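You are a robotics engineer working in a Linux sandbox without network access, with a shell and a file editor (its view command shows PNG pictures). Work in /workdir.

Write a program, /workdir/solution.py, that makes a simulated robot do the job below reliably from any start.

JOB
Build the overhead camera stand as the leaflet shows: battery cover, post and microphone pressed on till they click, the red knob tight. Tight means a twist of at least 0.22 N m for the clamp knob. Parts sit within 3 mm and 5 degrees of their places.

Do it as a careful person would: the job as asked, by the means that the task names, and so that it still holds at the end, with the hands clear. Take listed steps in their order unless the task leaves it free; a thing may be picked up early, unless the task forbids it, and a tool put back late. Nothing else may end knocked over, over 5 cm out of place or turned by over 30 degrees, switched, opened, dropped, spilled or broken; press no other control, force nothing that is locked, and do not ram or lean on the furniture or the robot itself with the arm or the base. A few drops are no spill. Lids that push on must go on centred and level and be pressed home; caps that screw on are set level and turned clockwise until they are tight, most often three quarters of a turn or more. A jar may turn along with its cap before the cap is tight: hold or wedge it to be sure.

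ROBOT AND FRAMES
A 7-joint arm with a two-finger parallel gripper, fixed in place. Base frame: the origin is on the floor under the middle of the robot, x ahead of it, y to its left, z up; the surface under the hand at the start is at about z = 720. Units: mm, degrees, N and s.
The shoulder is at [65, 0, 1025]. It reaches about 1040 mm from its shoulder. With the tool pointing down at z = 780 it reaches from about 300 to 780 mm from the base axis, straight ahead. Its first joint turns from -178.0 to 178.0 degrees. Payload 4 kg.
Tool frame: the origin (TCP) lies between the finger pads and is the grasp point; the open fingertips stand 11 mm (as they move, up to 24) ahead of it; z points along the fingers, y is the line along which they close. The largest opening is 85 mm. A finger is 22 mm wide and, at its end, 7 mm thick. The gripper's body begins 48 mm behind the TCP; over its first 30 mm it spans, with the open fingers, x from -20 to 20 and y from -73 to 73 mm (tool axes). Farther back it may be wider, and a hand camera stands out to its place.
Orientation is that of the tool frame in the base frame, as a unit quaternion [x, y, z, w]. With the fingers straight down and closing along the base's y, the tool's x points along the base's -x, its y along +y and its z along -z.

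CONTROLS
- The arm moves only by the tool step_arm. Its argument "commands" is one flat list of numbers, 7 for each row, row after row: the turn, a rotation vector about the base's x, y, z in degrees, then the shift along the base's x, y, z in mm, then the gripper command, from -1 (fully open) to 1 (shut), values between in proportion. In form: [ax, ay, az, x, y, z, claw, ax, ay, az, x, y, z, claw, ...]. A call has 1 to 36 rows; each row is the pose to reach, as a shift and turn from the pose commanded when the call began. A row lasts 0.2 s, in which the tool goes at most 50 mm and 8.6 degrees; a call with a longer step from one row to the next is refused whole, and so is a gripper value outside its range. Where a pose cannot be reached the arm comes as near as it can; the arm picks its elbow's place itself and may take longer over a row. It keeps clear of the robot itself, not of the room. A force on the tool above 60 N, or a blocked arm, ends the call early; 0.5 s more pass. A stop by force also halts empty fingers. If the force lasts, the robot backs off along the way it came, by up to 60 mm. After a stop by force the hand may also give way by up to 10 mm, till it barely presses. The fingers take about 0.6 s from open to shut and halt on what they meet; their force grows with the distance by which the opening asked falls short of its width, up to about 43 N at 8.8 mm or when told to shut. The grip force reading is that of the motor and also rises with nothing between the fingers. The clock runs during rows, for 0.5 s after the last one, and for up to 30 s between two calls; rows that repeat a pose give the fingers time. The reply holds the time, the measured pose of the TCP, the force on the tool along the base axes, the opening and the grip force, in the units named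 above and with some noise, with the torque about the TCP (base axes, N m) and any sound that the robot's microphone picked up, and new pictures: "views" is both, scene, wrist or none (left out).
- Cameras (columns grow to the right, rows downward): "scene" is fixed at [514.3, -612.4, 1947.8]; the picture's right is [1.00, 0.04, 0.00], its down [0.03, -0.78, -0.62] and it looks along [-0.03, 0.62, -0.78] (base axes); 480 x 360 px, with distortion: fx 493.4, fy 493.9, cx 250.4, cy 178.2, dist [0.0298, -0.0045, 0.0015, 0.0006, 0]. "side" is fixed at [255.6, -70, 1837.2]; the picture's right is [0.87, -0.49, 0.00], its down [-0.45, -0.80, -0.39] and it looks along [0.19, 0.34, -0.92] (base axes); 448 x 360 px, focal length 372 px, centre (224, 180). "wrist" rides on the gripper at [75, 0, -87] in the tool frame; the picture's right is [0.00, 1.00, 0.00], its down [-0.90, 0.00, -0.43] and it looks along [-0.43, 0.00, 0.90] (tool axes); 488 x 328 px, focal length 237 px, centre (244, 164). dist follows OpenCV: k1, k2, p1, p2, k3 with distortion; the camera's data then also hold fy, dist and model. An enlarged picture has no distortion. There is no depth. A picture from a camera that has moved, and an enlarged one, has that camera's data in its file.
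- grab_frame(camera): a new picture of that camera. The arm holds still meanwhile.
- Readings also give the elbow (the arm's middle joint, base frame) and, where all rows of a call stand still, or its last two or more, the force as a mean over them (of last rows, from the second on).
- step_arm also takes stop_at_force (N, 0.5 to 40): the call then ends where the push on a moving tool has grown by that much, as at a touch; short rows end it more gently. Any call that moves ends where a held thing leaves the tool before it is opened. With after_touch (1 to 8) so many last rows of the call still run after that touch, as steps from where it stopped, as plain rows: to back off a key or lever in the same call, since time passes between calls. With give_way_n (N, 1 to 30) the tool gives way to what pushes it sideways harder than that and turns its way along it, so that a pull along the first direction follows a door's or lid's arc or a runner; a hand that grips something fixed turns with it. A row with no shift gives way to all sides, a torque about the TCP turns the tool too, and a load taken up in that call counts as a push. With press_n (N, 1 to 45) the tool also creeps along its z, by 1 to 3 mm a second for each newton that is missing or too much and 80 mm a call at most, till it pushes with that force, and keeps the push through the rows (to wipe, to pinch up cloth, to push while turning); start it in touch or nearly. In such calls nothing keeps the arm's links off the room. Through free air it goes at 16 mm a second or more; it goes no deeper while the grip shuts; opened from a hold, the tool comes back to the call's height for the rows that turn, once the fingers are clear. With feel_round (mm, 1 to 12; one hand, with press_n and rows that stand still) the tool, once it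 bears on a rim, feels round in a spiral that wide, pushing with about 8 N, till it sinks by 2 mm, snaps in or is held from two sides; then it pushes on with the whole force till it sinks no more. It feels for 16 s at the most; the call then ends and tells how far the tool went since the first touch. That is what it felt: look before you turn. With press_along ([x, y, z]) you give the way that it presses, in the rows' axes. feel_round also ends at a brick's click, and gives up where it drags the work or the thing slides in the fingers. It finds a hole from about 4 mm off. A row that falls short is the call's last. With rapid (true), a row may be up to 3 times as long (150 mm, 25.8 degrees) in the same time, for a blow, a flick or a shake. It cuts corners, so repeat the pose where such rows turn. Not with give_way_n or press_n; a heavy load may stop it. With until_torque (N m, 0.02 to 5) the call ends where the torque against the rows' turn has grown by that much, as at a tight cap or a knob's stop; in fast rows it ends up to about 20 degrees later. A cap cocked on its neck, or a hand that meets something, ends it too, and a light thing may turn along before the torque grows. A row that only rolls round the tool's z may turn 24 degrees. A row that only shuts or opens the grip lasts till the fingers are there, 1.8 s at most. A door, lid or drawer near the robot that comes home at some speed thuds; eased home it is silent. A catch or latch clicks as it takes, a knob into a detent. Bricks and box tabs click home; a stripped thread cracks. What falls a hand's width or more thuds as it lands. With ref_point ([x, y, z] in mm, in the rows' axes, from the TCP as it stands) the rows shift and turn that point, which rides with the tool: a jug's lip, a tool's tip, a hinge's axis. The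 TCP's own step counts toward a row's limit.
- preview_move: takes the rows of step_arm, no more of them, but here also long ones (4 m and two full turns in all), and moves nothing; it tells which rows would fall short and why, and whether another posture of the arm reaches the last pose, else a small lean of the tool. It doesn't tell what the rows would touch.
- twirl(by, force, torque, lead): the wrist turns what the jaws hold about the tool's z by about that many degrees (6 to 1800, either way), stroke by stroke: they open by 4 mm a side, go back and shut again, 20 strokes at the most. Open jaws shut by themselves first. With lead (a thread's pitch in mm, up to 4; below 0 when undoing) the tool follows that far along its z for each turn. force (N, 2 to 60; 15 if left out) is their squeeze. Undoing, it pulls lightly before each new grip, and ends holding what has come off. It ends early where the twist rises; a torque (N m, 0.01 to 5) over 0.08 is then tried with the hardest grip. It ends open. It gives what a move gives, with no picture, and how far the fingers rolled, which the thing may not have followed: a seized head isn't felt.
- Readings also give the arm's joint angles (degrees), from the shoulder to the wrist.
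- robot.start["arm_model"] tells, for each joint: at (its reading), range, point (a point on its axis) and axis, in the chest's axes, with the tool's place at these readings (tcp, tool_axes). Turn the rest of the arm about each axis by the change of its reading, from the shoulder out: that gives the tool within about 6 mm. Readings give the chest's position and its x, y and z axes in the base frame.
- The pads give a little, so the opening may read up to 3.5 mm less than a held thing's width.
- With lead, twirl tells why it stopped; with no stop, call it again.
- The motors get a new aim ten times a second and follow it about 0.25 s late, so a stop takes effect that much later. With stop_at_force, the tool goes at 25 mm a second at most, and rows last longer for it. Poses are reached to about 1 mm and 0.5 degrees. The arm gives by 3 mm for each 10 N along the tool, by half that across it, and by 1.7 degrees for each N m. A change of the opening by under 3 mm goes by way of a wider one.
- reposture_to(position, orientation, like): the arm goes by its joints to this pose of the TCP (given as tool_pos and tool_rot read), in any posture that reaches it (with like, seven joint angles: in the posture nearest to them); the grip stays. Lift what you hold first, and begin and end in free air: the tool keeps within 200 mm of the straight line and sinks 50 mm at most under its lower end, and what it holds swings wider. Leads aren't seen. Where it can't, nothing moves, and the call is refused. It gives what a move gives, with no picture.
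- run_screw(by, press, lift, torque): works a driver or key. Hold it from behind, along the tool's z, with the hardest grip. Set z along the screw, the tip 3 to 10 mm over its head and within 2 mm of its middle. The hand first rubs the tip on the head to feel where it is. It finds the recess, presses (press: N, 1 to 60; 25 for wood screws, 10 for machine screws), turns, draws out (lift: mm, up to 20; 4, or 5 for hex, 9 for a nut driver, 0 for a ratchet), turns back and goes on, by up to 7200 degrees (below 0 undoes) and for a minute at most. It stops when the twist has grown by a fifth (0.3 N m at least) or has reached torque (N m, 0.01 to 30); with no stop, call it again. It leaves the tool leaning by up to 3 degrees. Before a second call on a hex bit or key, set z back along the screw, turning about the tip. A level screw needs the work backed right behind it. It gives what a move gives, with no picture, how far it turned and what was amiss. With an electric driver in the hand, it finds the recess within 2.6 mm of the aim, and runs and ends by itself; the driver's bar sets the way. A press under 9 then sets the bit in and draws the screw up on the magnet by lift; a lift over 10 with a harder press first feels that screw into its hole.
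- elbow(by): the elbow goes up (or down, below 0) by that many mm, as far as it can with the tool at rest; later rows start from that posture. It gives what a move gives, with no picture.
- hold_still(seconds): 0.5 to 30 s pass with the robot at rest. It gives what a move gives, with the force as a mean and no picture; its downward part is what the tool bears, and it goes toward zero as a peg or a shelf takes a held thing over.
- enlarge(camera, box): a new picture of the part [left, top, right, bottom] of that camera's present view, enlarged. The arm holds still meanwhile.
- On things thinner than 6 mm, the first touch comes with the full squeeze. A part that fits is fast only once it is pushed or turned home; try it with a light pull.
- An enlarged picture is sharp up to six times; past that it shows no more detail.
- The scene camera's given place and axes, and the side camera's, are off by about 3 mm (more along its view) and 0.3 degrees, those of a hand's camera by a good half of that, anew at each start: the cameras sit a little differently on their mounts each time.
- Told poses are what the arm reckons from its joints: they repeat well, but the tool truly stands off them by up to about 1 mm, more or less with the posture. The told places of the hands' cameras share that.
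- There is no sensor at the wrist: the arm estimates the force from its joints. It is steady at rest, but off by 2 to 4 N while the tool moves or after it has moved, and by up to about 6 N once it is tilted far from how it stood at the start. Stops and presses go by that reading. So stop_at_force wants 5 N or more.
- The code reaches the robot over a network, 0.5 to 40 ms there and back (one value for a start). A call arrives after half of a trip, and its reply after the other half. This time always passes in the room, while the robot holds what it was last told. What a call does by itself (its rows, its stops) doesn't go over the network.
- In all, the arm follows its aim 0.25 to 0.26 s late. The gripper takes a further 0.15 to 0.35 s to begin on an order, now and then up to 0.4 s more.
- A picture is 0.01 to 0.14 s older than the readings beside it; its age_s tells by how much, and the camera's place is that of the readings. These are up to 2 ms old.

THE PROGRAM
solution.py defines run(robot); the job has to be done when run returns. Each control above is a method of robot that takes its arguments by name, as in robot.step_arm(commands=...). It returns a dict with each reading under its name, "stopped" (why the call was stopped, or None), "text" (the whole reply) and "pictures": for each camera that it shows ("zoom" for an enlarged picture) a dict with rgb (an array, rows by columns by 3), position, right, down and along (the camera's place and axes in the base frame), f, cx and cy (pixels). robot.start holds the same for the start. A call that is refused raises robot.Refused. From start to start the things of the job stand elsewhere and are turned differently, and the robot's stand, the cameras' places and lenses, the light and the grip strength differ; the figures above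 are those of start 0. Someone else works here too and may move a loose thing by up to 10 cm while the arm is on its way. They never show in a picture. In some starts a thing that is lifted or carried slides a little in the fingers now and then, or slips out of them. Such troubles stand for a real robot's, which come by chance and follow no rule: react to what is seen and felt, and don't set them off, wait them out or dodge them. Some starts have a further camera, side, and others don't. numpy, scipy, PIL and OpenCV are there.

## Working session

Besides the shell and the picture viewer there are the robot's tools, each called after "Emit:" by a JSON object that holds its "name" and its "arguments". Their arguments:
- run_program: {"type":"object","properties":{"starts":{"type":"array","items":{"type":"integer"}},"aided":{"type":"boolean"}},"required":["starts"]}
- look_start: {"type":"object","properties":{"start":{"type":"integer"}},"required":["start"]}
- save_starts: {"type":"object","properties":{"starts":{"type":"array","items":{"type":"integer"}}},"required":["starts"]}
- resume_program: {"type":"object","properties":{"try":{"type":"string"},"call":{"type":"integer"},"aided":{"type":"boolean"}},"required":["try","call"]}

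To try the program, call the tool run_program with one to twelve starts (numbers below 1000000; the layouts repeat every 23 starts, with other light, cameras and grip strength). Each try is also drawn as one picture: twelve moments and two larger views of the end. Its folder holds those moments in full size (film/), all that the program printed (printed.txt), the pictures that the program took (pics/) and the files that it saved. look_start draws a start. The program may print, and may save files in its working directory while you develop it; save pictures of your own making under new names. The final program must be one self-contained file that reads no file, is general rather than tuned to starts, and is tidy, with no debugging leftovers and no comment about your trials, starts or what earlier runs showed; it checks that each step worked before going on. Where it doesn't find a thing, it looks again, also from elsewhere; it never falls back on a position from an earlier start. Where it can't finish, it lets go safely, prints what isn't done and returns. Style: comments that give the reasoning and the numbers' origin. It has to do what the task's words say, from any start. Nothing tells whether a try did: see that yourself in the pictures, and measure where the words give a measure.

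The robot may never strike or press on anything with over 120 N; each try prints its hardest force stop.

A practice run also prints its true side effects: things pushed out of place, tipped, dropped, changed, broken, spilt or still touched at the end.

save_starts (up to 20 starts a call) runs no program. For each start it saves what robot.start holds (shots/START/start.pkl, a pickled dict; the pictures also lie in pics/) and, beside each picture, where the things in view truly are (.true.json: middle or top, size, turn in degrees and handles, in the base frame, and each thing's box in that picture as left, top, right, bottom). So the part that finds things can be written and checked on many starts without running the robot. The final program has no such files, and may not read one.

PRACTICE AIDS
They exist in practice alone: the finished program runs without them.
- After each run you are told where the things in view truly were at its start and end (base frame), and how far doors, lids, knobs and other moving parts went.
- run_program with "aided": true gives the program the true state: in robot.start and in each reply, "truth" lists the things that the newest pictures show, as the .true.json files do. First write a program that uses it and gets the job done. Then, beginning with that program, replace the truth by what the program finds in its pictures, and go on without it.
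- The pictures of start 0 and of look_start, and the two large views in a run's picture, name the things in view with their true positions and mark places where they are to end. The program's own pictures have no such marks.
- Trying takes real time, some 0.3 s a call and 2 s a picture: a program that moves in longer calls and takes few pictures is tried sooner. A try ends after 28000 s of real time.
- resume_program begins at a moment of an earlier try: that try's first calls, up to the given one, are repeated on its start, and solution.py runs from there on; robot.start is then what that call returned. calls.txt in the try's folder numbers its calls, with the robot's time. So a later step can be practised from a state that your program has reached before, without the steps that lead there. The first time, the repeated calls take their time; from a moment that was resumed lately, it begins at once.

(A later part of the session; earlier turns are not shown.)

Emit:
{"name": "run_program", "arguments": {"starts": [62,63,64,68,47,48], "aided": true}}

```text
start 62: the program ran to its end; ended at 1053 s after 631 calls; force stops 0; side effects: stand camera was dropped, not set down; stand weight was dropped, not set down; stand cell was dropped, not set down; picture: runs/038_start62/film.png
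truly, at the start (base frame, mm): green battery middle [287.0, 573.0, 757.0], turned -58.0 degrees; green battery middle [141.0, 548.0, 757.0], turned 20.0 degrees; spacer sleeve middle [226.0, 588.0, 778.0], turned -66.0 degrees; camera boom middle [376.0, 315.0, 751.0], turned -45.0 degrees; wide washer middle [523.0, 197.0, 741.0], turned -45.0 degrees; brass counterweight middle [627.0, 178.0, 743.0], turned -36.0 degrees; spot lamp middle [689.0, 33.0, 736.0], turned 8.0 degrees; small camera middle [782.0, 215.0, 754.0], turned 153.0 degrees; foam windscreen middle [590.0, 64.0, 752.0], turned 110.0 degrees; battery cover middle [121.0, 691.0, 748.0], turned 129.0 degrees; stand post middle [319.0, 611.0, 813.0], turned 42.0 degrees; clamp knob middle [648.0, 88.0, 745.0], turned -40.0 degrees; pencil microphone middle [240.0, 678.0, 769.0], turned -45.0 degrees; camera stand base middle [477.0, 420.0, 752.0], turned -45.0 degrees; camera parts board middle [438.0, 381.0, 740.0], turned -45.0 degrees; camera stand leaflet middle [649.0, 595.0, 853.0], turned -55.0 degrees
truly, at the end (base frame, mm): green battery middle [473.0, 354.0, 769.0], turned -39.0 degrees; green battery middle [495.0, 333.0, 769.0], turned -133.0 degrees; spacer sleeve middle [481.0, 466.0, 826.0], turned -136.0 degrees; camera boom middle [504.0, 444.0, 891.0], turned -46.0 degrees; wide washer middle [481.0, 468.0, 895.0], turned -55.0 degrees; brass counterweight middle [433.0, 517.0, 893.0], turned -82.0 degrees; spot lamp middle [521.0, 427.0, 886.0], turned 113.0 degrees; small camera middle [563.0, 384.0, 888.0], turned 135.0 degrees; foam windscreen middle [375.0, 452.0, 813.0], turned 166.0 degrees; battery cover middle [484.0, 343.0, 772.0], turned -45.0 degrees; stand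 post middle [481.0, 467.0, 826.0], turned 45.0 degrees; clamp knob middle [481.0, 467.0, 910.0], turned 86.0 degrees; pencil microphone middle [375.0, 453.0, 782.0], turned -37.0 degrees; camera parts board middle [438.0, 381.0, 740.0], turned -45.0 degrees; camera stand base middle [477.0, 421.0, 752.0], turned -45.0 degrees
truly, parts that move: door lever turns from 0 (shut) to 40 (open) degrees: -0 at the start, -0 to -0 on the way, -0 at the end
cwd /workdir/runs/038_start62 practice drops ['weight', 'second battery', 'camera']
(practice drop) second battery: it has slipped out of the fingers
(practice drop) weight: it has slipped out of the fingers
(practice drop) camera: it has slipped out of the fingers
The stand is built.

start 63: the program ran to its end; ended at 1915 s after 1167 calls; force stops 0; side effects: stand lamp on the floor; picture: runs/038_start63/film.png
truly, at the start (base frame, mm): green battery middle [175.0, 574.0, 745.0], turned -150.0 degrees; green battery middle [280.0, 267.0, 757.0], turned -179.0 degrees; spacer sleeve middle [434.0, 487.0, 778.0], turned -88.0 degrees; camera boom middle [141.0, 376.0, 747.0], turned -38.0 degrees; wide washer middle [558.0, 91.0, 741.0], turned -45.0 degrees; brass counterweight middle [558.0, -39.0, 738.0], turned -179.0 degrees; spot lamp middle [376.0, 225.0, 748.0], turned -138.0 degrees; small camera middle [781.0, 255.0, 741.0], turned -30.0 degrees; foam windscreen middle [904.0, 22.0, 737.0], turned -136.0 degrees; battery cover middle [194.0, 518.0, 760.0], turned -140.0 degrees; stand post middle [326.0, 589.0, 813.0], turned 70.0 degrees; clamp knob middle [769.0, 50.0, 745.0], turned -34.0 degrees; pencil microphone middle [275.0, 572.0, 769.0], turned -45.0 degrees;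 camera stand base middle [512.0, 314.0, 752.0], turned -45.0 degrees; camera parts board middle [473.0, 275.0, 740.0], turned -45.0 degrees; camera stand leaflet middle [631.0, 573.0, 853.0], turned -41.0 degrees
truly, at the end (base frame, mm): green battery middle [508.0, 248.0, 769.0], turned 135.0 degrees; green battery middle [530.0, 226.0, 769.0], turned 80.0 degrees; spacer sleeve middle [516.0, 360.0, 826.0], turned -136.0 degrees; camera boom middle [539.0, 338.0, 891.0], turned -46.0 degrees; wide washer middle [516.0, 362.0, 895.0], turned -54.0 degrees; brass counterweight middle [469.0, 411.0, 893.0], turned -121.0 degrees; spot lamp middle [288.0, -260.0, 19.0], turned -175.0 degrees; small camera middle [781.0, 255.0, 741.0], turned -30.0 degrees; foam windscreen middle [904.0, 22.0, 737.0], turned -136.0 degrees; battery cover middle [520.0, 237.0, 772.0], turned 135.0 degrees; stand post middle [516.0, 361.0, 826.0], turned 45.0 degrees; clamp knob middle [516.0, 361.0, 910.0], turned 75.0 degrees; pencil microphone middle [275.0, 572.0, 769.0], turned -45.0 degrees; camera parts board middle [473.0, 275.0, 740.0], turned -45.0 degrees; camera stand base middle [513.0, 315.0, 752.0], turned -45.0 degrees
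cwd /workdir/runs/038_start63 practice drops ['mic', 'post', 'lamp']
(practice drop) post: it has slipped out of the fingers
knob: the fingers didn't close on it
weight: it has slipped out of the fingers
weight: it has slipped out of the fingers
(practice drop) lamp: it has slipped out of the fingers
lamp: it is nowhere to be seen
lamp: it is nowhere to be seen
lamp: it is nowhere to be seen
lamp: it is nowhere to be seen
lamp: it is nowhere to be seen
lamp: it is nowhere to be seen
lamp: it is nowhere to be seen
Gave up: it is nowhere to be seen
Not done: the lamp isn't in place; the camera isn't in place; the mic isn't in place; the foam isn't in place

start 64: the program ran to its end; ended at 1270 s after 756 calls; force stops 0; side effects: none; picture: runs/038_start64/film.png
truly, at the start (base frame, mm): green battery middle [221.0, 519.0, 757.0], turned -92.0 degrees; green battery middle [142.0, 304.0, 745.0], turned -66.0 degrees; spacer sleeve middle [17.0, 451.0, 778.0], turned -43.0 degrees; camera boom middle [305.0, 245.0, 751.0], turned -45.0 degrees; wide washer middle [452.0, 127.0, 741.0], turned -45.0 degrees; brass counterweight middle [724.0, 184.0, 738.0], turned 31.0 degrees; spot lamp middle [293.0, 152.0, 736.0], turned -53.0 degrees; small camera middle [637.0, -4.0, 742.0], turned -33.0 degrees; foam windscreen middle [700.0, 285.0, 740.0], turned 178.0 degrees; battery cover middle [64.0, 628.0, 748.0], turned 163.0 degrees; stand post middle [93.0, 468.0, 813.0], turned -14.0 degrees; clamp knob middle [697.0, 107.0, 745.0], turned -173.0 degrees; pencil microphone middle [169.0, 607.0, 769.0], turned -45.0 degrees; camera stand base middle [406.0, 349.0, 752.0], turned -45.0 degrees; camera parts board middle [367.0, 310.0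, 740.0], turned -45.0 degrees; camera stand leaflet middle [553.0, 558.0, 853.0], turned -51.0 degrees
truly, at the end (base frame, mm): green battery middle [401.0, 283.0, 769.0], turned -113.0 degrees; green battery middle [424.0, 261.0, 769.0], turned 130.0 degrees; spacer sleeve middle [409.0, 396.0, 826.0], turned 43.0 degrees; camera boom middle [432.0, 373.0, 891.0], turned -45.0 degrees; wide washer middle [409.0, 397.0, 895.0], turned -70.0 degrees; brass counterweight middle [361.0, 445.0, 893.0], turned 119.0 degrees; spot lamp middle [450.0, 356.0, 886.0], turned -96.0 degrees; small camera middle [492.0, 313.0, 888.0], turned -46.0 degrees; foam windscreen middle [303.0, 381.0, 813.0], turned 84.0 degrees; battery cover middle [413.0, 272.0, 772.0], turned -45.0 degrees; stand post middle [409.0, 396.0, 826.0], turned -46.0 degrees; clamp knob middle [409.0, 396.0, 910.0], turned 75.0 degrees; pencil microphone middle [303.0, 382.0, 782.0], turned -33.0 degrees; camera stand base middle [406.0, 350.0, 752.0], turned -45.0 degrees; camera parts board middle [367.0, 311.0, 740.0], turned -45.0 degrees
truly, parts that move: door lever turns from 0 (shut) to 40 (open) degrees: -0 at the start, -0 to -0 on the way, -0 at the end
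cwd /workdir/runs/038_start64 practice drops ['second battery', 'sleeve', 'knob']
(practice drop) second battery: it has slipped out of the fingers
(practice drop) sleeve: it has slipped out of the fingers
sleeve: it has slipped out of the fingers
(practice drop) knob: it has slipped out of the fingers
The stand is built.

start 68: the program ran to its end; ended at 1637 s after 897 calls; force stops 0; side effects: none; picture: runs/038_start68/film.png
truly, at the start (base frame, mm): green battery middle [280.0, 652.0, 757.0], turned 117.0 degrees; green battery middle [349.0, 573.0, 757.0], turned 86.0 degrees; spacer sleeve middle [201.0, 542.0, 778.0], turned 127.0 degrees; camera boom middle [301.0, 269.0, 751.0], turned -60.0 degrees; wide washer middle [487.0, 162.0, 741.0], turned -45.0 degrees; brass counterweight middle [562.0, 52.0, 743.0], turned -128.0 degrees; spot lamp middle [566.0, 141.0, 748.0], turned 53.0 degrees; small camera middle [762.0, 74.0, 742.0], turned -63.0 degrees; foam windscreen middle [419.0, 87.0, 740.0], turned 66.0 degrees; battery cover middle [131.0, 458.0, 760.0], turned -30.0 degrees; stand post middle [126.0, 658.0, 801.0], turned 156.0 degrees; clamp knob middle [664.0, 161.0, 745.0], turned -87.0 degrees; pencil microphone middle [204.0, 643.0, 769.0], turned -45.0 degrees
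truly, at the end (base frame, mm): green battery middle [437.0, 318.0, 769.0], turned 96.0 degrees; green battery middle [459.0, 297.0, 769.0], turned -19.0 degrees; spacer sleeve middle [444.0, 431.0, 826.0], turned 133.0 degrees; camera boom middle [465.0, 407.0, 896.0], turned -48.0 degrees; wide washer middle [421.0, 456.0, 882.0], turned 27.0 degrees; brass counterweight middle [397.0, 483.0, 888.0], turned -3.0 degrees; spot lamp middle [566.0, 141.0, 748.0], turned 53.0 degrees; small camera middle [762.0, 74.0, 742.0], turned -63.0 degrees; foam windscreen middle [419.0, 87.0, 740.0], turned 66.0 degrees; battery cover middle [448.0, 307.0, 772.0], turned 135.0 degrees; stand post middle [445.0, 431.0, 826.0], turned 132.0 degrees; clamp knob middle [444.0, 432.0, 910.0], turned 66.0 degrees; pencil microphone middle [204.0, 643.0, 769.0], turned -45.0 degrees; camera parts board middle [402.0, 346.0, 740.0], turned -45.0 degrees; camera stand base middle [441.0, 385.0, 752.0], turned -45.0 degrees
truly, parts that move: door lever turns from 0 (shut) to 40 (open) degrees: -0 at the start, -0 to -0 on the way, -0 at the end
cwd /workdir/runs/038_start68 practice drops ['washer', 'boom', 'mic']
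(practice drop) boom: it has slipped out of the fingers
(practice drop) washer: it has slipped out of the fingers
washer: it has slipped out of the fingers
washer: the fingers didn't close on it
washer: the fingers didn't close on it
washer: the fingers didn't close on it
washer: it has slipped out of the fingers
weight: it doesn't sit in its place
weight: it doesn't sit in its place
weight: it doesn't sit in its place
weight: it doesn't sit in its place
weight: it doesn't sit in its place
weight: it doesn't sit in its place
weight: it doesn't sit in its place
weight: it doesn't sit in its place
Gave up: it doesn't sit in its place
Not done: the weight isn't in place; the lamp isn't in place; the camera isn't in place; the mic isn't in place; the foam isn't in place; the boom is out of line

start 47: the program ran to its end; ended at 778 s after 609 calls; force stops 0; side effects: stand cell on the floor; picture: runs/038_start47/film.png
truly, at the start (base frame, mm): green battery middle [135.0, 745.0, 733.0], turned -132.0 degrees; green battery middle [216.0, 284.0, 745.0], turned -168.0 degrees; spacer sleeve middle [129.0, 452.0, 778.0], turned 149.0 degrees; camera boom middle [287.0, 355.0, 751.0], turned 131.0 degrees; wide washer middle [452.0, 197.0, 741.0], turned -45.0 degrees; brass counterweight middle [679.0, 162.0, 743.0], turned -46.0 degrees; spot lamp middle [732.0, 212.0, 748.0], turned 54.0 degrees; small camera middle [518.0, 66.0, 754.0], turned 6.0 degrees; foam windscreen middle [679.0, 270.0, 752.0], turned -105.0 degrees; battery cover middle [177.0, 549.0, 760.0], turned 156.0 degrees; stand post middle [100.0, 605.0, 813.0], turned -168.0 degrees; clamp knob middle [611.0, 222.0, 745.0], turned 115.0 degrees; pencil microphone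 middle [169.0, 678.0, 769.0], turned -45.0 degrees; camera parts board middle [367.0, 381.0, 740.0], turned -45.0 degrees; camera stand base middle [406.0, 420.0, 752.0], turned -45.0 degrees
truly, at the end (base frame, mm): green battery middle [174.0, 509.0, 13.0], turned -4.0 degrees; green battery middle [216.0, 284.0, 745.0], turned -168.0 degrees; spacer sleeve middle [129.0, 452.0, 778.0], turned 149.0 degrees; camera boom middle [287.0, 355.0, 751.0], turned 131.0 degrees; wide washer middle [452.0, 197.0, 741.0], turned -45.0 degrees; brass counterweight middle [679.0, 162.0, 743.0], turned -46.0 degrees; spot lamp middle [732.0, 212.0, 748.0], turned 54.0 degrees; small camera middle [518.0, 66.0, 754.0], turned 6.0 degrees; foam windscreen middle [679.0, 270.0, 752.0], turned -105.0 degrees; battery cover middle [177.0, 549.0, 760.0], turned 156.0 degrees; stand post middle [100.0, 605.0, 813.0], turned -168.0 degrees; clamp knob middle [611.0, 222.0, 745.0], turned 115.0 degrees; pencil microphone middle [169.0, 678.0, 769.0], turned -45.0 degrees
cwd /workdir/runs/038_start47 practice drops ['foam', 'first battery', 'knob']
first battery: it has slipped out of the fingers
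first battery: it is nowhere to be seen
first battery: it is nowhere to be seen
first battery: it is nowhere to be seen
first battery: it is nowhere to be seen
first battery: it is nowhere to be seen
first battery: it is nowhere to be seen
first battery: it is nowhere to be seen
Gave up: it is nowhere to be seen
Not done: the first battery isn't in place; the second battery isn't in place; the cover isn't in place; the post isn't in place; the sleeve isn't in place; the boom isn't in place; the washer isn't in place; the knob isn't in place; the weight isn't in place; the lamp isn't in place; the camera isn't in place; the mic isn't in place; the foam isn't in place

start 48: the program ran to its end; ended at 1319 s after 788 calls; force stops 0; side effects: none; picture: runs/038_start48/film.png
truly, at the start (base frame, mm): green battery middle [698.0, 205.0, 745.0], turned -44.0 degrees; green battery middle [539.0, 398.0, 757.0], turned -34.0 degrees; spacer sleeve middle [412.0, 373.0, 778.0], turned -122.0 degrees; camera boom middle [464.0, 234.0, 751.0], turned 0.0 degrees; wide washer middle [459.0, -130.0, 741.0], turned -90.0 degrees; brass counterweight middle [622.0, -246.0, 743.0], turned -104.0 degrees; spot lamp middle [750.0, -307.0, 736.0], turned 145.0 degrees; small camera middle [650.0, -167.0, 754.0], turned 2.0 degrees; foam windscreen middle [544.0, -348.0, 740.0], turned 30.0 degrees; battery cover middle [538.0, 499.0, 741.0], turned 1.0 degrees; stand post middle [622.0, 551.0, 733.0], turned 96.0 degrees; clamp knob middle [401.0, -182.0, 745.0], turned -134.0 degrees; pencil microphone middle [599.0, 410.0, 769.0], turned -90.0 degrees; camera parts board middle [529.0, 60.0, 740.0], turned -90.0 degrees; camera stand base middle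 [584.0, 60.0, 752.0], turned -90.0 degrees; camera stand leaflet middle [842.0, 150.0, 853.0], turned -91.0 degrees
truly, at the end (base frame, mm): green battery middle [535.0, 16.0, 769.0], turned -56.0 degrees; green battery middle [534.0, -15.0, 769.0], turned -162.0 degrees; spacer sleeve middle [618.0, 90.0, 826.0], turned 178.0 degrees; camera boom middle [619.0, 58.0, 891.0], turned -90.0 degrees; wide washer middle [619.0, 91.0, 895.0], turned -99.0 degrees; brass counterweight middle [619.0, 158.0, 893.0], turned -42.0 degrees; spot lamp middle [618.0, 34.0, 886.0], turned -98.0 degrees; small camera middle [619.0, -26.0, 888.0], turned -90.0 degrees; foam windscreen middle [533.0, 155.0, 813.0], turned 66.0 degrees; battery cover middle [534.0, 0.0, 772.0], turned -90.0 degrees; stand post middle [619.0, 90.0, 826.0], turned 89.0 degrees; clamp knob middle [619.0, 90.0, 910.0], turned 143.0 degrees; pencil microphone middle [534.0, 155.0, 782.0], turned -80.0 degrees; camera parts board middle [529.0, 60.0, 740.0], turned -90.0 degrees; camera stand base middle [584.0, 60.0, 752.0], turned -90.0 degrees
cwd /workdir/runs/038_start48 practice drops ['camera', 'cover', 'knob']
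(practice drop) cover: it has slipped out of the fingers
(practice drop) knob: it has slipped out of the fingers
(practice drop) camera: it has slipped out of the fingers
The stand is built.
```

```bash
cd /workdir && cat dev/l.sh dev/c.sh dev/s.sh; echo; grep -n "> \|! \|< " runs/038_start47/log.txt | head -40 | cut -c1-220
```

```text
#!/bin/bash
# usage: l.sh run from to  (call numbers) ; compact log
awk -v a=$2 -v b=$3 '/^    \. /{n=$2} n>=a&&n<=b' /workdir/runs/$1/log.txt | sed -e 's/, /,/g; s/  */ /g; s/\[ /[/g; s/ \]/]/g; s/stopped in row/STOP/; s/the force on the tool changed by.*as/force/; s/out of reach,approached as far as the arm can/OOR/' | cut -c1-${4:-230}
#!/bin/bash
# compact filter
sed 's/ j \[[^]]*\]//; s/, /,/g; s/  */ /g; s/\[ /[/g; s/ cpu [0-9]*//; s/= None//; s/out of reach,approached as far as the arm can/OOR/; s/stopped in row/STOP/; s/the force on the tool changed.*/force/; s/ step / /' | cut -c1-${1:-140}
#!/bin/bash
# usage: s.sh run part [maxlines] : story of one part without the moves
awk -v p="> do $2" 'index($0,"> do ")==1{on=index($0,p)==1} on' /workdir/runs/$1/log.txt | awk '!/^    \. / || /stopped|heard|reach/' | grep -v "^ *< \(pick\|release\|fetch\|let_go\|set_down\|do\)\|^ *> \(fetch\|release\|let_go\)\|! \(fetch\|do\)${M:-\|match}" | sed 's/ j \[[^]]*\]//; s/, /,/g; s/  */ /g; s/ Mz [-0-9.]*//; s/\[ /[/g; s/ cpu [0-9]//; s/= None//; s/out of reach,approached as far as the arm can/OOR/' | cut -c1-150 | head -${3:-60}

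4:< find_bench  = None cpu 3 [365.4 383.7 732. ]/0 [625.6 463.6 720. ]/63
11:< calibrate  = None cpu 1 mount [-0.09 -0.69 -4.8 ] [-0.26  0.23  0.16]
28: < search cover = 0.71 [177.2 550.  731.9]/0 cpu 4 ERR [ 0.2  0.9 -0.1] tilt 0.1/0 yaw 156.3/156.0
29: < search sleeve = 0.89 [129.6 452.1 731.9]/0 cpu 1 ERR [ 0.6  0.1 -0.1] tilt 0.1/0 yaw 59.2/149.0
30: < search foam = 0.50 [679.4 270.7 731.9]/0 cpu 3 ERR [ 0.4  0.7 -0.1] tilt 0.0/0 yaw -5.4/-105.0
31: < search knob = 0.65 [611.7 222.3 731.9]/0 cpu 2 ERR [ 0.7  0.3 -0.1] tilt 0.0/0 yaw -174.6/115.0
32: < search first battery = 0.68 [153.3 728.7 732.8]/90 cpu 2 ERR [-0.5  0.3 -0.2] tilt 90.0/90 yaw 156.5/-132.0
33: < search second battery = 0.53 [216.2 283.9 719.9]/0 cpu 2 ERR [ 0.2 -0.1 -0.1] tilt 0.0/0 yaw 155.1/-168.0
34: < search boom = 0.68 [309.5 330.8 731.9]/0 cpu 11 ERR [ 0.8  0.6 -0.1] tilt 0.0/0 yaw 131.3/131.0
35: < search lamp = 0.54 [732.6 212.5 731.8]/0 cpu 5 ERR [ 0.6  0.5 -0.2] tilt 0.0/0 yaw -96.2/54.0
36: < search weight = 0.72 [680.5 162.3 731.9]/0 cpu 2 ERR [ 1.5  0.3 -0.1] tilt 0.0/0 yaw -65.9/-46.0
37: < search mic = 0.75 [168.8 678.7 731.9]/0 cpu 1 ERR [-0.2  0.6  0.4] tilt 0.0/0 yaw -90.8/-45.0
38: < search washer = 0.84 [453.3 197.4 739.9]/0 cpu 0 ERR [1.3 0.4 0.4] tilt 0.0/0 yaw -143.3/-45.0
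39: < search camera = 0.65 [518.4  65.6 731.9]/0 cpu 10 ERR [ 0.4 -0.4  0. ] tilt 0.0/0 yaw 5.3/6.0
40: < search post = 0.69 [ 99.8 605.5 731.9]/0 cpu 2 ERR [-0.3  0.4  0.4] tilt 0.0/0 yaw 12.1/-168.0
46: < look_closely foam = True cpu 1 
51: < look_closely second battery = True cpu 1 
57: < look_closely boom = True cpu 1 
58:< survey range(-140, 141, 20) = None cpu 50 [367.4 382.  731.9]/0 [619.7 459.6 720. ]/63
72:> do first battery @ 59
73: > fetch first battery @ 59
79:  < look_closely first battery = True cpu 1 
80:  < fitting_grip first battery = None cpu 0 
81:  > stand_up first battery 1.00 @ 65
82:   < righting first battery = grip(pitch 100 tcp [-14.   0.  22.] open 50 lift [ 0.  0. 35.]) 90 cpu 0 
83:   > pick first battery grip(pitch 100 tcp [-14.   0.  22.] open 50 lift [ 0.  0. 35.]) @ 65
85:    < check_neighbours first battery = True cpu 0 
91:   < pick first battery = None cpu 0 
92:   > set_down 90 @ 72
95:    < look_at_held  = None cpu 0 held [-24.2  -0.7   8.8] [56.5  0.1]
99:    < look_at_held  = None cpu 0 held [-24.   -0.8   8.9] [56.5  0.1]
105:   < set_down 90 = None cpu 0 
106:  < stand_up first battery = True cpu 1 
112:  < look_closely first battery = True cpu 1 
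113:  < fitting_grip first battery = None cpu 0 
114:  > stand_up first battery 1.00 @ 86
115:   < righting first battery = grip(pitch 50 tcp [-13.   0.  36.] open 50 lift [ 0.  0. 35.]) 0 cpu 0 
116:   > pick first battery grip(pitch 50 tcp [-13.   0.  36.] open 50 lift [ 0.  0. 35.]) @ 86
118:    < check_neighbours first battery = True cpu 0 
124:   < pick first battery = None cpu 0 
```

View /workdir/runs/038_start47/film.png

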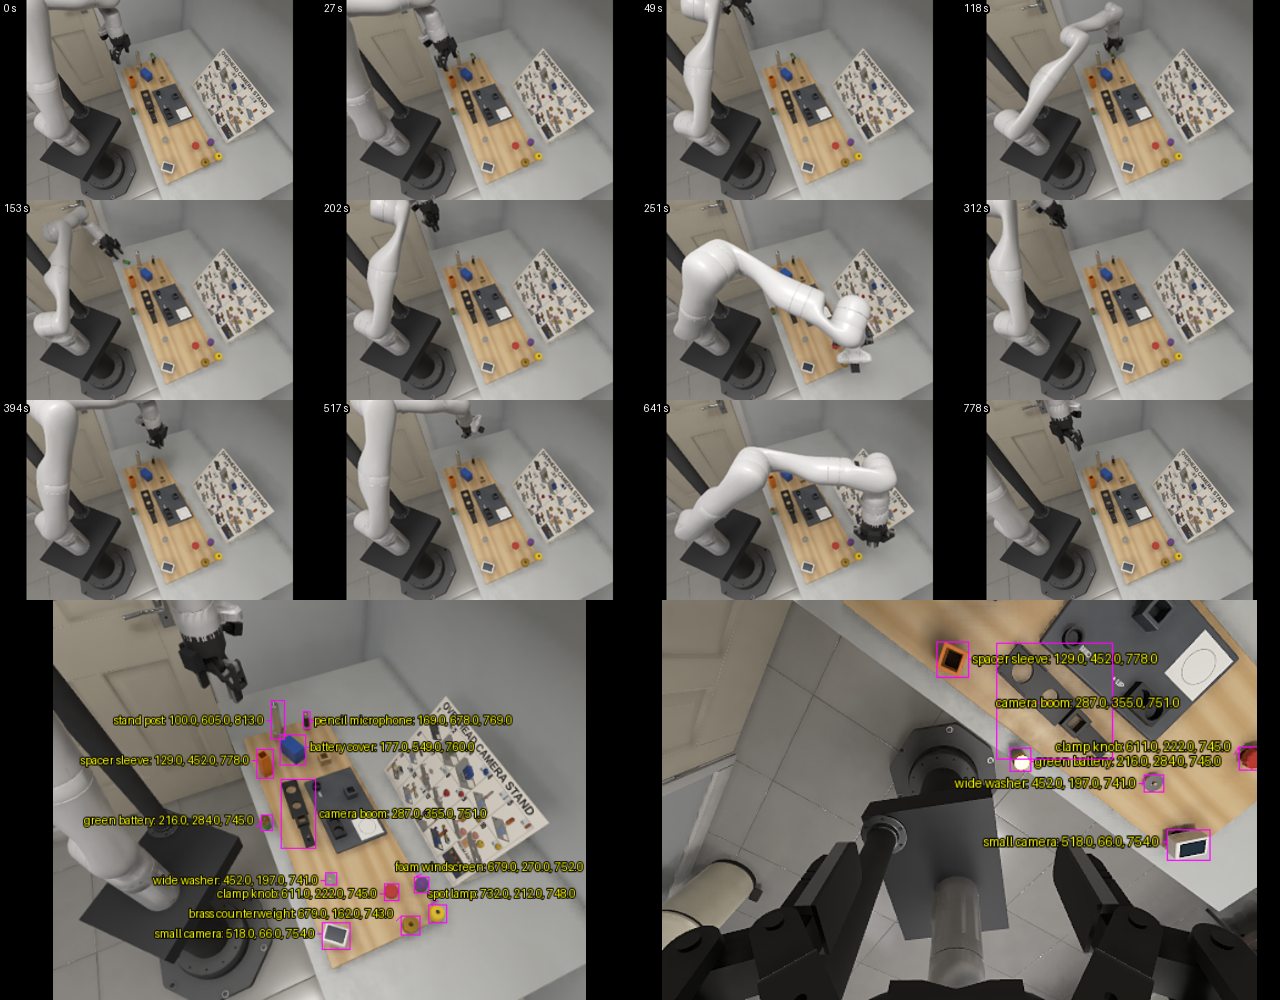

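```bash
cd /workdir && dev/l.sh 038_start47 64 104 | dev/c.sh 190
```

```text
 . 64 5 t 112.4 [181.0,695.1,875.0] F [-0.1,-1.7,-0.4] Mz -0.04 w 85.2 0.1 
 match battery 0.79 ERR [-1. 0.8 -0.] tilt 90.3/90 yaw -41.0/-132.0
 match battery 0.79 ERR [-1.1 0.9 -0.2] tilt 90.0/90 yaw -46.8/-132.0
 < look_closely first battery = True 
 < fitting_grip first battery  
 > stand_up first battery 1.00 @ 65
 < righting first battery = grip(pitch 100 tcp [-14. 0. 22.] open 50 lift [0. 0. 35.]) 90 
 > pick first battery grip(pitch 100 tcp [-14. 0. 22.] open 50 lift [0. 0. 35.]) @ 65
 . 66 21 t 118.0 [145.0,737.6,806.0] F [0.0,-1.1,-0.1] Mz -0.14 w 50.4 0.0 
 < check_neighbours first battery = True 
 match battery 0.77 ERR [-0.3 -0.3 -0.1] tilt 90.0/90 yaw -53.1/-132.0
 . 69 6 9.0 t 120.0 [141.1,739.9,776.7] F [0.4,-0.7,0.6] Mz -0.04 w 50.4 0.1 
 . 70 8 9.0 t 122.1 [136.5,741.7,745.7] F [0.3,0.1,1.2] Mz 0.09 w 50.1 0.1 
 . 71 2 t 123.8 [136.3,742.5,746.1] F [-0.8,-1.2,0.1] Mz -0.07 w 25.2 41.7 
 . 72 5 t 125.3 [136.6,742.3,781.3] F [0.2,-0.7,-1.6] Mz -0.05 w 25.2 42.0 
 < pick first battery  
 > set_down 90 @ 72
 match battery 0.63 ERR [0.2 -0.4 0.5] tilt 89.9/90 yaw -113.9/-132.0
 match battery 0.64 ERR [0.2 -0.4 0.7] tilt 89.9/90 yaw -115.4/-132.0
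 < look_at_held  held [-24.2 -0.7 8.8] [56.5 0.1]
 . 74 12 t 128.6 [-12.2,621.4,805.7] F [0.6,0.1,-1.3] Mz 0.03 w 25.2 41.9 
 match battery 0.64 ERR [0. -0.4 -0.1] tilt 90.1/90 yaw -133.8/-89.0
 match battery 0.64 ERR [-0. -0.4 0.] tilt 90.1/90 yaw -122.7/-89.0
 < look_at_held  held [-24. -0.8 8.9] [56.5 0.1]
 . 76 2 t 129.7 [-12.0,621.7,806.1] F [0.3,0.2,-0.8] Mz -0.07 w 25.2 41.7 
 . 77 14 6.0 t 133.1 [-12.2,621.8,753.9] F [0.0,-0.2,-1.2] Mz 0.01 w 25.2 41.8 
 . 78 4 6.0 t 134.4 [-12.0,622.4,747.0] F [0.5,1.3,0.4] Mz 0.15 w 25.2 41.4 
 . 79 2 t 135.7 [-11.7,622.5,747.7] F [0.0,-0.7,-0.5] Mz -0.03 w 39.3 0.0 
 . 80 5 t 137.3 [-1.8,623.0,807.1] F [0.2,-0.2,-1.5] Mz -0.02 w 39.3 0.0 
 < set_down 90  
 < stand_up first battery = True 
 . 81 5 t 139.0 [-65.7,623.9,885.0] F [-0.5,0.1,0.4] Mz 0.01 w 39.3 0.1 
 . 83 24 t 144.5 [35.8,619.3,885.8] F [-0.2,-0.7,-0.9] Mz -0.09 w 39.3 0.0 
 . 85 5 t 146.2 [36.8,564.0,873.6] F [0.2,-0.9,-0.9] Mz 0.0 w 39.3 0.0 
 match battery 0.82 ERR [-0. 0.1 -0.1] tilt 89.6/90 yaw 180.0/-90.0
 match battery 0.82 ERR [-0.1 0.2 -0.2] tilt 90.0/90 yaw -174.0/-90.0
 < look_closely first battery = True 
 < fitting_grip first battery  
 > stand_up first battery 1.00 @ 86
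 < righting first battery = grip(pitch 50 tcp [-13. 0. 36.] open 50 lift [0. 0. 35.]) 0 
 > pick first battery grip(pitch 50 tcp [-13. 0. 36.] open 50 lift [0. 0. 35.]) @ 86
 . 87 28 t 153.0 [-62.3,622.6,789.7] F [-1.1,-0.7,0.0] Mz 0.16 w 50.1 0.0 
 < check_neighbours first battery = True 
 match battery 0.74 ERR [0.2 -0.5 0.2] tilt 90.0/90 yaw -4.0/-90.0
 . 90 6 9.0 t 154.9 [-43.2,622.1,768.6] F [-1.7,0.1,-0.1] Mz 0.03 w 50.1 0.1 
 . 91 8 9.0 t 157.0 [-25.4,621.1,745.4] F [-2.8,0.1,1.0] Mz -0.06 w 50.1 0.0 
 . 92 2 t 158.5 [-25.5,621.0,746.0] F [-2.3,-0.1,-0.8] Mz -0.05 w 25.6 41.7 
 . 93 5 t 160.1 [-25.7,621.6,781.4] F [-0.9,0.0,-2.2] Mz -0.12 w 25.6 41.9 
 < pick first battery  
 > set_down 0 @ 93
 match battery 0.55 ERR [-0.5 0.1 1.2] tilt 90.0/90 yaw -102.9/-90.0
 match battery 0.56 ERR [-1.2 0.1 1.3] tilt 89.9/90 yaw -8.6/-90.0
 match battery 0.55 ERR [-0.9 0.1 1.3] tilt 89.9/90 yaw -8.8/-90.0
 < look_at_held  held [-19. -0.5 32.] [43.8 0.]
 . 95 24 t 165.6 [-27.2,621.0,813.2] F [-0.9,-0.1,-0.7] Mz -0.02 w 0.0 34.2 STOP 24: the held thing left the tool; the command {'heard': 'thud'}
 ! set_down SETBACK it has slipped out of the fingers
 ! stand_up SETBACK it has slipped out of the fingers
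 ! fetch SETBACK it has slipped out of the fingers
! do SETBACK it has slipped out of the fingers
> recover first battery it has slipped out of the fingers @ 95
 . 96 2 t 167.3 [-27.4,621.0,813.2] F [-1.3,-0.4,-1.0] Mz -0.02 w 12.0 0.1 {'heard': 'thud'}
 > back_off 60 @ 96
 . 97 4 t 168.7 [-27.1,620.7,843.4] F [-0.7,-0.3,-1.4] Mz 0.04 w 12.0 0.0 
 . 98 4 t 170.0 [-27.6,620.6,873.0] F [-1.3,0.2,-1.9] Mz 0.02 w 12.0 0.0 
 < back_off 60  
 . 99 17 t 174.2 [432.1,350.9,1089.8] F [-1.0,0.3,0.5] Mz -0.14 w 12.0 0.1 
 . 101 27 t 180.3 [357.4,476.4,1089.4] F [0.3,-0.8,-0.5] Mz -0.09 w 12.0 0.0 
 match base 0.65 ERR [0.1 0.2 -0.3] tilt 0.1/0 yaw -44.9/-45.0
 match base 0.65 ERR [0.1 0.2 -0.3] tilt 0.1/0 yaw -44.9/-45.0
 < find_base  ERR [0.1 0.2 -0.3] tilt 0.1/0 yaw -44.9/-45.0
 . 103 11 t 185.0 [-15.5,622.4,1036.3] F [-1.6,-0.8,-1.3] Mz -0.03 w 12.0 0.0 
```

```bash
cd /workdir && cat src/f_plan.py
```

```text
# ---------------------------------------------------------- grips and ways

NARROW = 3.0  # the least room left beside a thing: twice the error of a fitted pose and a move together
WIDE = 18.0  # the same on a fast way, where the arm lags and cuts corners


class Grip:
    """A way to hold a part. The pads close across it at a height on its axis, with
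    the tips `depth` past that point; the hand is turned by `spin` about the part's
    z and comes in `pitch` degrees off it. With an `x`, it takes the handle there instead."""

    def __init__(self, part, spin, pitch, height, depth, x=0):
        self.width = part.handles[x] if x else part.widths[-1 if spin % 180 else 0]
        self.tool = (shift(x, 0, height) @ turn(z=spin) @ turn(y=pitch)
                     @ shift(z=fingertips(self.width) - depth) @ DOWNWARD)
        self.standoff = depth + (22 if pitch == 0 and height == part.top else 50)
        self.opening = self.lift = None  # set once the surroundings are checked


class Planner:
    """Chooses grips, viewpoints and ways among the things on the bench as they stand now.
    `spare` scales the margins: a grip is chosen with the full ones, so that it
    still works with smaller ones once the part sits a little otherwise in the hand."""

    def __init__(self, bench, without=None, spare=1.0):
        self.bench, self.things, self.spare = bench, bench.things(without), spare
        # The heights of table, board and base are known well, so the fingertips may come within 1 mm.
        sunk = shift(z=1 - NARROW)
        self.obstacles = Bulk([(model, sunk @ pose if model in (TABLE, BOARD, BASE) else pose)
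                               for model, pose in self.things + [(TABLE, bench.board)]])

    def room(self, tool, opening, part=None, held=None):
        room = self.obstacles.gap(hand(opening).skin, tool)
        return min(room, self.obstacles.gap(part.model.skin, tool @ held)) if part else room

    def clear(self, a, b, opening):
        """Can the empty hand go straight from a to b?"""
        shares = np.linspace(0, 1, int(np.linalg.norm((b - a)[:3, 3]) / 12) + 2)
        return (in_reach(a, self.spare) and in_reach(b, self.spare)
                and all(self.room(pose, opening) >= self.spare * NARROW for pose in straight(a, b, shares)))

    def snagged(self, tool):
        return any(effort(tool, snag, 4) < 3 for snag in self.bench.snags)

    def route(self, start, goal, opening, part=None, held=None, margin=WIDE):
        """Rows from start to goal: direct, else over the lowest free height, from which a slip does
        least harm. Where no way has the full margin, a narrower one is taken, and more slowly."""
        def raised(pose, height):
            pose = shift(z=max(height - pose[2, 3], 0)) @ pose
            while posture(pose)[0] > 724:
                pose = shift(*5 * unit(SHOULDER[:2] - pose[:2, 3] + WRIST_TO_TOOL * pose[:2, 2])) @ pose
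            return pose

        def free(pose):
            # Next to its ends the way can't be wider than it is there.
            needed = min(room - 1 + (np.linalg.norm((pose - end)[:2, 3]) + np.linalg.norm(turn_between(pose, end))) / 5
                         for end, room in ends)
            return in_reach(pose, 0) and self.room(pose, opening, part, held) >= min(needed, margin)

        def open_way(a, b):
            return all(free(pose) for pose in stepped(a, b, 15, swung))

        def emerged(pose):
            # From under an overhang the hand first backs off: along its fingers, or level.
            ways = [-pose[:3, 2], *circle(1, 0)[::4]]
            backed = (shift(*far * way) @ pose for far in range(0, 240, 40) for way in ways[:1 + far])
            return next((p for p in backed if open_way(p, raised(p, BOARD_TOP + 260)) and open_way(pose, p)), pose)

        ends = [(end, min(self.room(end, opening, part, held), NARROW + 1)) for end in (start, goal)]
        near, far = emerged(start), emerged(goal)
        heights = np.arange(min(start[2, 3], goal[2, 3]) + 30, 1250, 30)
        for corners in [[start, goal]] + [[start, near, raised(near, h), raised(far, h), far, goal] for h in heights]:
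            legs = [(a, b) for a, b in zip(corners, corners[1:]) if not np.allclose(a, b)] or [(start, goal)]
            if all(open_way(a, b) for a, b in legs):
                # Each corner is asked for twice, so that the lagging arm gets there before it turns off.
                return [pose for a, b in legs for pose in stepped(a, b, margin * (2 if part else 2.5), swung) + [b]]
        if margin > NARROW:
            return self.route(start, goal, opening, part, held, NARROW)
        raise Setback("there is no free way for the hand")

    def viewpoint(self, start, opening, eye, points, distance, earlier, yaws, along):
        """A tool pose from which the hand camera (at `eye` in the tool frame) sees the
        points, from another side than the earlier views, and if it can along that line."""
        target = (points.min(0) + points.max(0)) / 2
        half_angle = np.degrees(np.arctan(np.linalg.norm(points - target, axis=1).max() / distance))
        # From 9 degrees outside the tool's z to 32 degrees inside, the picture is free of the fingers.
        sight = turn(y=-np.clip(30 - half_angle, 11, 22))[:3, 2]
        outward, options = turn(z=heading(target - SHOULDER)), []
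        for lean, yaw, tip, farther in itertools.product((0, 15, 30, 45), yaws, (0, 10), (1, 1.3)):
            tool = outward @ turn(y=-lean) @ turn(z=yaw) @ turn(y=tip) @ DOWNWARD
            tool[:3, 3] = target - tool[:3, :3] @ (eye + farther * distance * sight)
            if in_reach(tool) and posture(tool)[2] > 20:
                ray = tool[:3, :3] @ sight
                apart = min([angle(ray, target - v.eye) for v in earlier] + [45])
                # Seen from straight above, brass and copper only mirror the lamps.
                slant = min(angle(ray, -UP), 28)
                worth = apart / 40 + slant / 80 + 4 * min(abs(ray @ along), 0.6)
                options.append((effort(start, tool) / 40 + lean / 100 + farther - worth, tool))
        best, screens = (np.inf, None), Bulk(self.things)
        for cost, tool in sorted(options, key=lambda o: o[0]):
            if cost < best[0] and self.room(tool, opening) >= WIDE:
                hidden = screens.hides(points + 3 * UP, carry(tool, eye)).any(0).mean()
                best = min(best, (cost + 2 * hidden, tool), key=lambda o: o[0])
        return best[1]

    def can_pick(self, part, pose, grip):
        """Is there room for the grip? If so, sets how wide to open for it and which way to lift."""
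        tool = pose @ grip.tool
        eased = shift(z=2) @ tool  # as they shut, the fingertips may bear lightly on the bench
        if not in_reach(tool, self.spare) or self.room(eased, grip.width) < self.spare * NARROW:
            return False
        if self.snagged(tool):
            return False
        openings = (min(grip.width + play, FULL_OPENING) for play in (24, 14, 4 + int(4 * self.spare)))
        grip.opening = next((o for o in openings if self.clear(tool, tool @ shift(z=-grip.standoff), o)), None)
        if grip.opening is None:
            return False

        def part_room(lift):
            return self.obstacles.gap(part.model.skin, shift(*lift) @ pose)

        # Out of a cup or off a pin only straight up will do; from under an overhang, only aslant.
        now = part_room(np.zeros(3))
        if now < -2:
            lifts = [height * UP for height in range(35, 180, 20) if part_room(height * UP) > 8][:1]
        else:
            aslant = [carry(turn(z=yaw), (far, 0, 15)) for far in (40, 90) for yaw in range(0, 360, 45)]
            lifts = (lift for lift in [35 * UP, 70 * UP] + aslant if part_room(lift) > 5 * self.spare
                     and all(part_room(k * lift / 6) > now - 1 for k in range(1, 6)))
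        grip.lift = next((lift for lift in lifts if self.clear(eased, shift(*lift) @ tool, grip.width)), None)
        return grip.lift is not None

    def can_fit(self, step, home, width):
        """Has the hand room to take the part home, to open by 6 mm a side, and to leave?"""
        return self.clear(shift(z=4) @ home, shift(z=max(step.entries[0], step.part.depth) + 26) @ home, width + 12)

    def fitting_spin(self, step, seat, held, width):
        """Which of its look-alike turns the part is best fitted in, or None if the hand has no room."""
        options = []
        for spin in step.part.spins():
            home = seat @ turn(z=spin) @ inverse(held)
            room = min(self.room(shift(z=4) @ home, width + 12), 10)
            options.append((abs(posture(home)[3] - step.roll) / 60 - room, spin, home))
        options.sort(key=lambda o: o[0])
        return next((spin for _, spin, home in options if self.can_fit(step, home, width)), None)

    def from_above(self, tips, opening, leeway):
        """A tool pose that points down with the fingertips at the origin of `tips`.
        To find room, it may turn from those axes by `leeway` degrees."""
        options = []
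        for spin in range(0, 360, 15):
            tool, askew = tips @ shift(z=fingertips(opening)) @ turn(z=spin) @ DOWNWARD, abs(wrapped(spin, 180))
            room = min(self.room(shift(z=up) @ tool, opening) for up in (5, 25, 50))
            if askew <= leeway and in_reach(tool, self.spare) and room > self.spare * NARROW:
                options.append((askew / 10 + abs(posture(tool)[3]) / 60 - min(room, 15), tool))
        if not options:
            raise Setback("the hand has no room over it")
        return min(options, key=lambda o: o[0])[1]

    def fitting_grip(self, step, seat):
        """A grip from the part's top with which it can be both picked up and fitted, or None."""
        part, options = step.part, []
        pose = self.bench.poses[part]
        for spin, share in itertools.product(sorted({*part.spins(), 180}), (1, 0.75, 0.45)):
            grip = Grip(part, spin, 0, part.top, share * part.depth)
            tool = pose @ grip.tool
            if angle(tool[:3, 2], -UP) < 65 and in_reach(tool):
                room = min(self.room(shift(z=12) @ tool, grip.width + 24), 12)
                options.append((abs(posture(tool)[3]) / 40 - room - 40 * share, grip))
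        return next((grip for _, grip in sorted(options, key=lambda o: o[0]) if self.can_pick(part, pose, grip)
                     and self.fitting_spin(step, seat, inverse(grip.tool), grip.width) is not None), None)

    def free_spots(self, part, near):
        """Some flat spots with room all round, where an upright hand can take the part again."""
        bench = self.bench
        radius = np.hypot(*part.model.size[:2]) / 2
        spots = carry(bench.board, grid((-500, 500), (-120, 120), 20).reshape(-1, 3))
        spots[:, 2] = bench.level(spots)
        flat = np.ptp(bench.level(spots[:, None] + circle(min(radius, 35) + 15, 0)), axis=1) < 1
        dots = np.vstack([carry(pose, model.skin.dots[model.skin.owners >= (model is BOARD)])  # all but its plate
                          for model, pose in self.things] + [snag[:3, 3] for snag in bench.snags])
        room = cKDTree(dots[:, :2]).query(spots[:, :2])[0] - min(radius, 35)
        # The table's edges aren't known, so the board is preferred.
        off_board = spots[:, 2] < bench.board[2, 3] - 6
        cost = np.linalg.norm(spots - near, axis=1) + 6 * np.maximum(70 - room, 0) + 120 * off_board
        chosen = []
        for spot in spots[np.argsort(cost)][(flat & (room > 15))[np.argsort(cost)]]:
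            if 300 < np.hypot(*(spot - SHOULDER)[:2]) < 640 and all(np.linalg.norm(spot - c) > 60 for c in chosen):
                chosen.append(spot)
        return chosen[:10]

    def placing(self, part, held, width, tilt, spots, start):
        """The tool pose that sets the held part on one of the spots, tilted
        by that much about the line between the pads. None if there is none."""
        model, axis, opening = part.model, unit(held[1, :3] * (1, 1, 0)), min(width + 16, FULL_OPENING)
        # Fingertips that stand past the part get there first. It may fall the rest: the flat washer even 12 mm.
        fall = 12 if model is WASHER else 7 * (1 - self.spare) - 1
        attitudes, makeshift = [], None
        for sign in (1, -1) if tilt else (1,):
            pose = turn(*sign * tilt * axis) @ shift(*-model.middle)
            tool = shift(z=-carry(pose, model.corners)[:, 2].min()) @ pose @ inverse(held)
            lowest = carry(tool, hand(width).skin.dots)[:, 2].min()
            if angle(tool[:3, 2], -UP) < 80 - 8 * self.spare and lowest > -fall:
                attitudes.append(shift(z=max(1.5 - lowest, 0)) @ tool)
        for spot in spots if attitudes else ():
            tools = [shift(*spot) @ turn(z=yaw) @ tool for tool in attitudes for yaw in range(0, 360, 15)]
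            # The hand leans most freely sideways, so a part that is to be stood up later should lie that way.
            outward = unit((spot - SHOULDER) * (1, 1, 0))
            tools = [tool for tool in tools if in_reach(tool, self.spare)]
            tools.sort(key=lambda t: effort(start, t) + max(40 - posture(t)[2], 0)
                       + 60 * abs((t @ held)[:3, 2] @ outward) + 100 * (not in_reach(t)))
            for tool in tools:
                if (self.obstacles.gap(model.skin, shift(z=7) @ tool @ held) > 5 + self.spare * NARROW
                        and self.clear(tool, shift(z=60) @ tool, width)
                        and self.clear(tool, tool @ shift(z=-60), opening)):
                    if self.can_take_again(tool, held, opening):
                        return tool
                    makeshift = tool if makeshift is None else makeshift
        return makeshift

    def can_take_again(self, tool, held, opening):
        """Will the next grip on a part that is set down so have room? It comes from halfway
        between above and the part's top. 15 mm up, only other things than the bench can be near."""
        again = nudged(tool, (tool @ PADS)[:3, 3], swing(tool[:3, 2], -UP - (tool @ held)[:3, 2]), 15 * UP)
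        return any(all(in_reach(pose) and self.room(pose, opening) > 10 for pose in (grip, grip @ shift(z=-60)))
                   for grip in (again, again @ turn(z=180)))

    def righting(self, part):
        """A grip, and a tilt at which to set the part down with it: upright if one
        move can do that, else halfway, so that a second move can."""
        model, pose = part.model, self.bench.poses[part]
        spots = self.free_spots(part, self.bench.middle(part))
        # From these tilts, knob, lamp and boom tip the right way up; the others lie still on their sides.
        tilts = {WASHER: (0,), KNOB: (0, 75), LAMP: (0, 75), BOOM: (0, 55, 70)}.get(model, (0, 90))
        spins = range(0, 360, 180 // len(part.widths)) if part.sides else part.spins()
        heights = np.linspace(*part.waist, int(np.ptp(part.waist) / 12) + 2)
        options = []
        for spin, pitch in itertools.product(spins, range(-150, 151, 10)):
            tool = pose @ Grip(part, spin, pitch, heights.mean(), 10).tool
            slant = angle(tool[:3, 2], -UP)
            for tilt in tilts if slant < 72 and in_reach(tool, 0) else ():
                # Small leans at both ends, level pads, and a deep hold near the middle are safest.
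                cost = (slant / 45) ** 2 + ((abs(pitch) - tilt) / 45) ** 2 + 5 * abs(tool[2, 1]) + tilt / 4
                holds = itertools.product(heights, (20, 14, 10, 7, 4, 2), (0, *part.handles))
                options += [(cost + abs(height - heights.mean()) / 40 + 8 / depth + abs(x) / 100,
                             tilt, spin, pitch, height, depth, x)
                            for height, depth, x in holds if abs(abs(pitch) - tilt) < 72]
        for _, tilt, *shape in sorted(options):
            grip = Grip(part, *shape)
            if shape[-1] and model.bulk.gap(hand(grip.width - 4).skin, grip.tool @ shift(z=-4)) > 0:
                continue  # the pads would miss that handle
            if (model.bulk.gap(hand(grip.width + 8).skin, grip.tool) > 2 and self.can_pick(part, pose, grip)
                    and self.placing(part, inverse(grip.tool), grip.width, tilt, spots, pose @ grip.tool) is not None):
                return grip, tilt
        return None, None

    def pushers(self, part, ahead):
        """Tool poses, the upright ones first, with the shut fingertips just behind the part as seen that way."""
        pose, middle = self.bench.poses[part], self.bench.middle(part)
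        itself, corners = Bulk([(part.model, pose)]), carry(pose, part.model.corners)
        line = middle - np.arange(0, 130, 2)[:, None] * ahead
        line[:, 2] = corners[:, 2].min() + min(np.ptp(corners[:, 2]) / 2, 9)
        behind = line[np.flatnonzero(itself.distances(line).min(0) < 9).max(initial=0)]
        # As low as can be, so as not to tip it; 14 mm clears the edge of the board or the base.
        heights = [corners[:, 2].min() + up for up in (1.5, 14) if up < 0.8 * np.ptp(corners[:, 2])]
        heights = [z for z in heights if self.obstacles.distances(np.array([[*behind[:2], z + 6]])).min() > 6]
        leans = [(0, 0), *itertools.product((20, 40, 60), range(0, 360, 30))]
        for (lean, bearing), spin, z in itertools.product(leans, range(0, 360, 45), heights):
            hang = turn(z=bearing) @ turn(y=lean) @ turn(z=heading(ahead) + spin - bearing) @ DOWNWARD
            tips = carry(hang, oblong(11, 7.5, fingertips(0)))
            nearest = shift(*(behind - tips.mean(0))[:2], z - tips[:, 2].min()) @ hang
            if in_reach(nearest, self.spare) and self.room(nearest, 0) > 0:
                tools = (shift(*-back * ahead) @ nearest for back in (2, 6, 10, 14))
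                tools = (t for t in tools if all(itself.gap(hand(0).skin, t @ shift(z=-d)) > 2 for d in (0, 20)))
                tool = next(tools, None)
                if (tool is not None and itself.gap(hand(0).skin, shift(*12 * ahead) @ tool) < 0
                        and not self.snagged(tool) and self.clear(tool, tool @ shift(z=-60), 0)):
                    yield tool

    def shoving(self, part):
        """A tool pose, and a way to push the part from there to where the hand has more room."""
        bench, model = self.bench, part.model
        pose, middle = bench.poses[part], bench.middle(part)
        waist, upright = carry(pose, np.mean(part.waist) * UP), abs(pose[2, 2]) > 0.9
        floor = carry(pose, model.corners)[:, 2].min()
        column = np.array([[*waist[:2], floor + up] for up in range(8, 200, 20)])
        # It glances off what it merely grazes, so its way is tried with 3 mm less all round.
        slim = np.diag([*np.maximum(1 - 6 / model.size, 0.1), 1])
        slim = pose @ shift(*model.middle) @ slim @ shift(*-model.middle)

        def openness(way):
            # The hand widens by half its height, up to 50 mm. Behind the base, or far out, it can't lean either.
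            apart = self.obstacles.distances(column + way, self.obstacles.tops > floor + 5).min(0)
            behind = carry(inverse(bench.board), waist + way)[1] - 120
            far_out = np.hypot(*(waist + way - SHOULDER)[:2]) - 600
            return min((apart - np.minimum((column[:, 2] - floor) / 2, 50)).min(), 45) - max(behind, far_out, 0) / 6

        options, before = [], openness(0)
        for yaw, far in itertools.product(range(0, 360, 15), (25, 50, 80, 120, 170)):
            way = carry(turn(z=heading(bench.board[:3, 0]) + yaw), (far, 0, 0))
            x, y, _ = carry(inverse(bench.board), middle + way)
            shares = np.linspace(1, 0, far // 10, endpoint=False)
            # Parts are laid out within these bounds, so there is table there.
            if (abs(x) < 520 and -120 < y < 230 and (openness(way) > before + 5 or far > 50)
                    and all(self.obstacles.gap(model.skin, shift(*share * way) @ slim) > 0 for share in shares)):
                rolls = 0 if part.sides or upright else np.linalg.norm(np.cross(pose[:3, 2], unit(way)))
                falls = np.ptp(bench.level(np.array([middle, middle + way + 15 * unit(way)])))
                options.append((far / 10 + 25 * rolls + falls * (1 + 2 * upright) - openness(way), yaw, way))
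        options.sort(key=lambda o: o[0])
        for yaw in dict.fromkeys(option[1] for option in options):
            ways = [option[2] for option in options if option[1] == yaw]
            for tool in self.pushers(part, unit(ways[0])):
                for way in ways:
                    end = shift(*way) @ tool
                    if self.clear(end, tool, 0) and self.clear(end, end @ shift(z=-60), 0):
                        return tool, way
        return None, None
```

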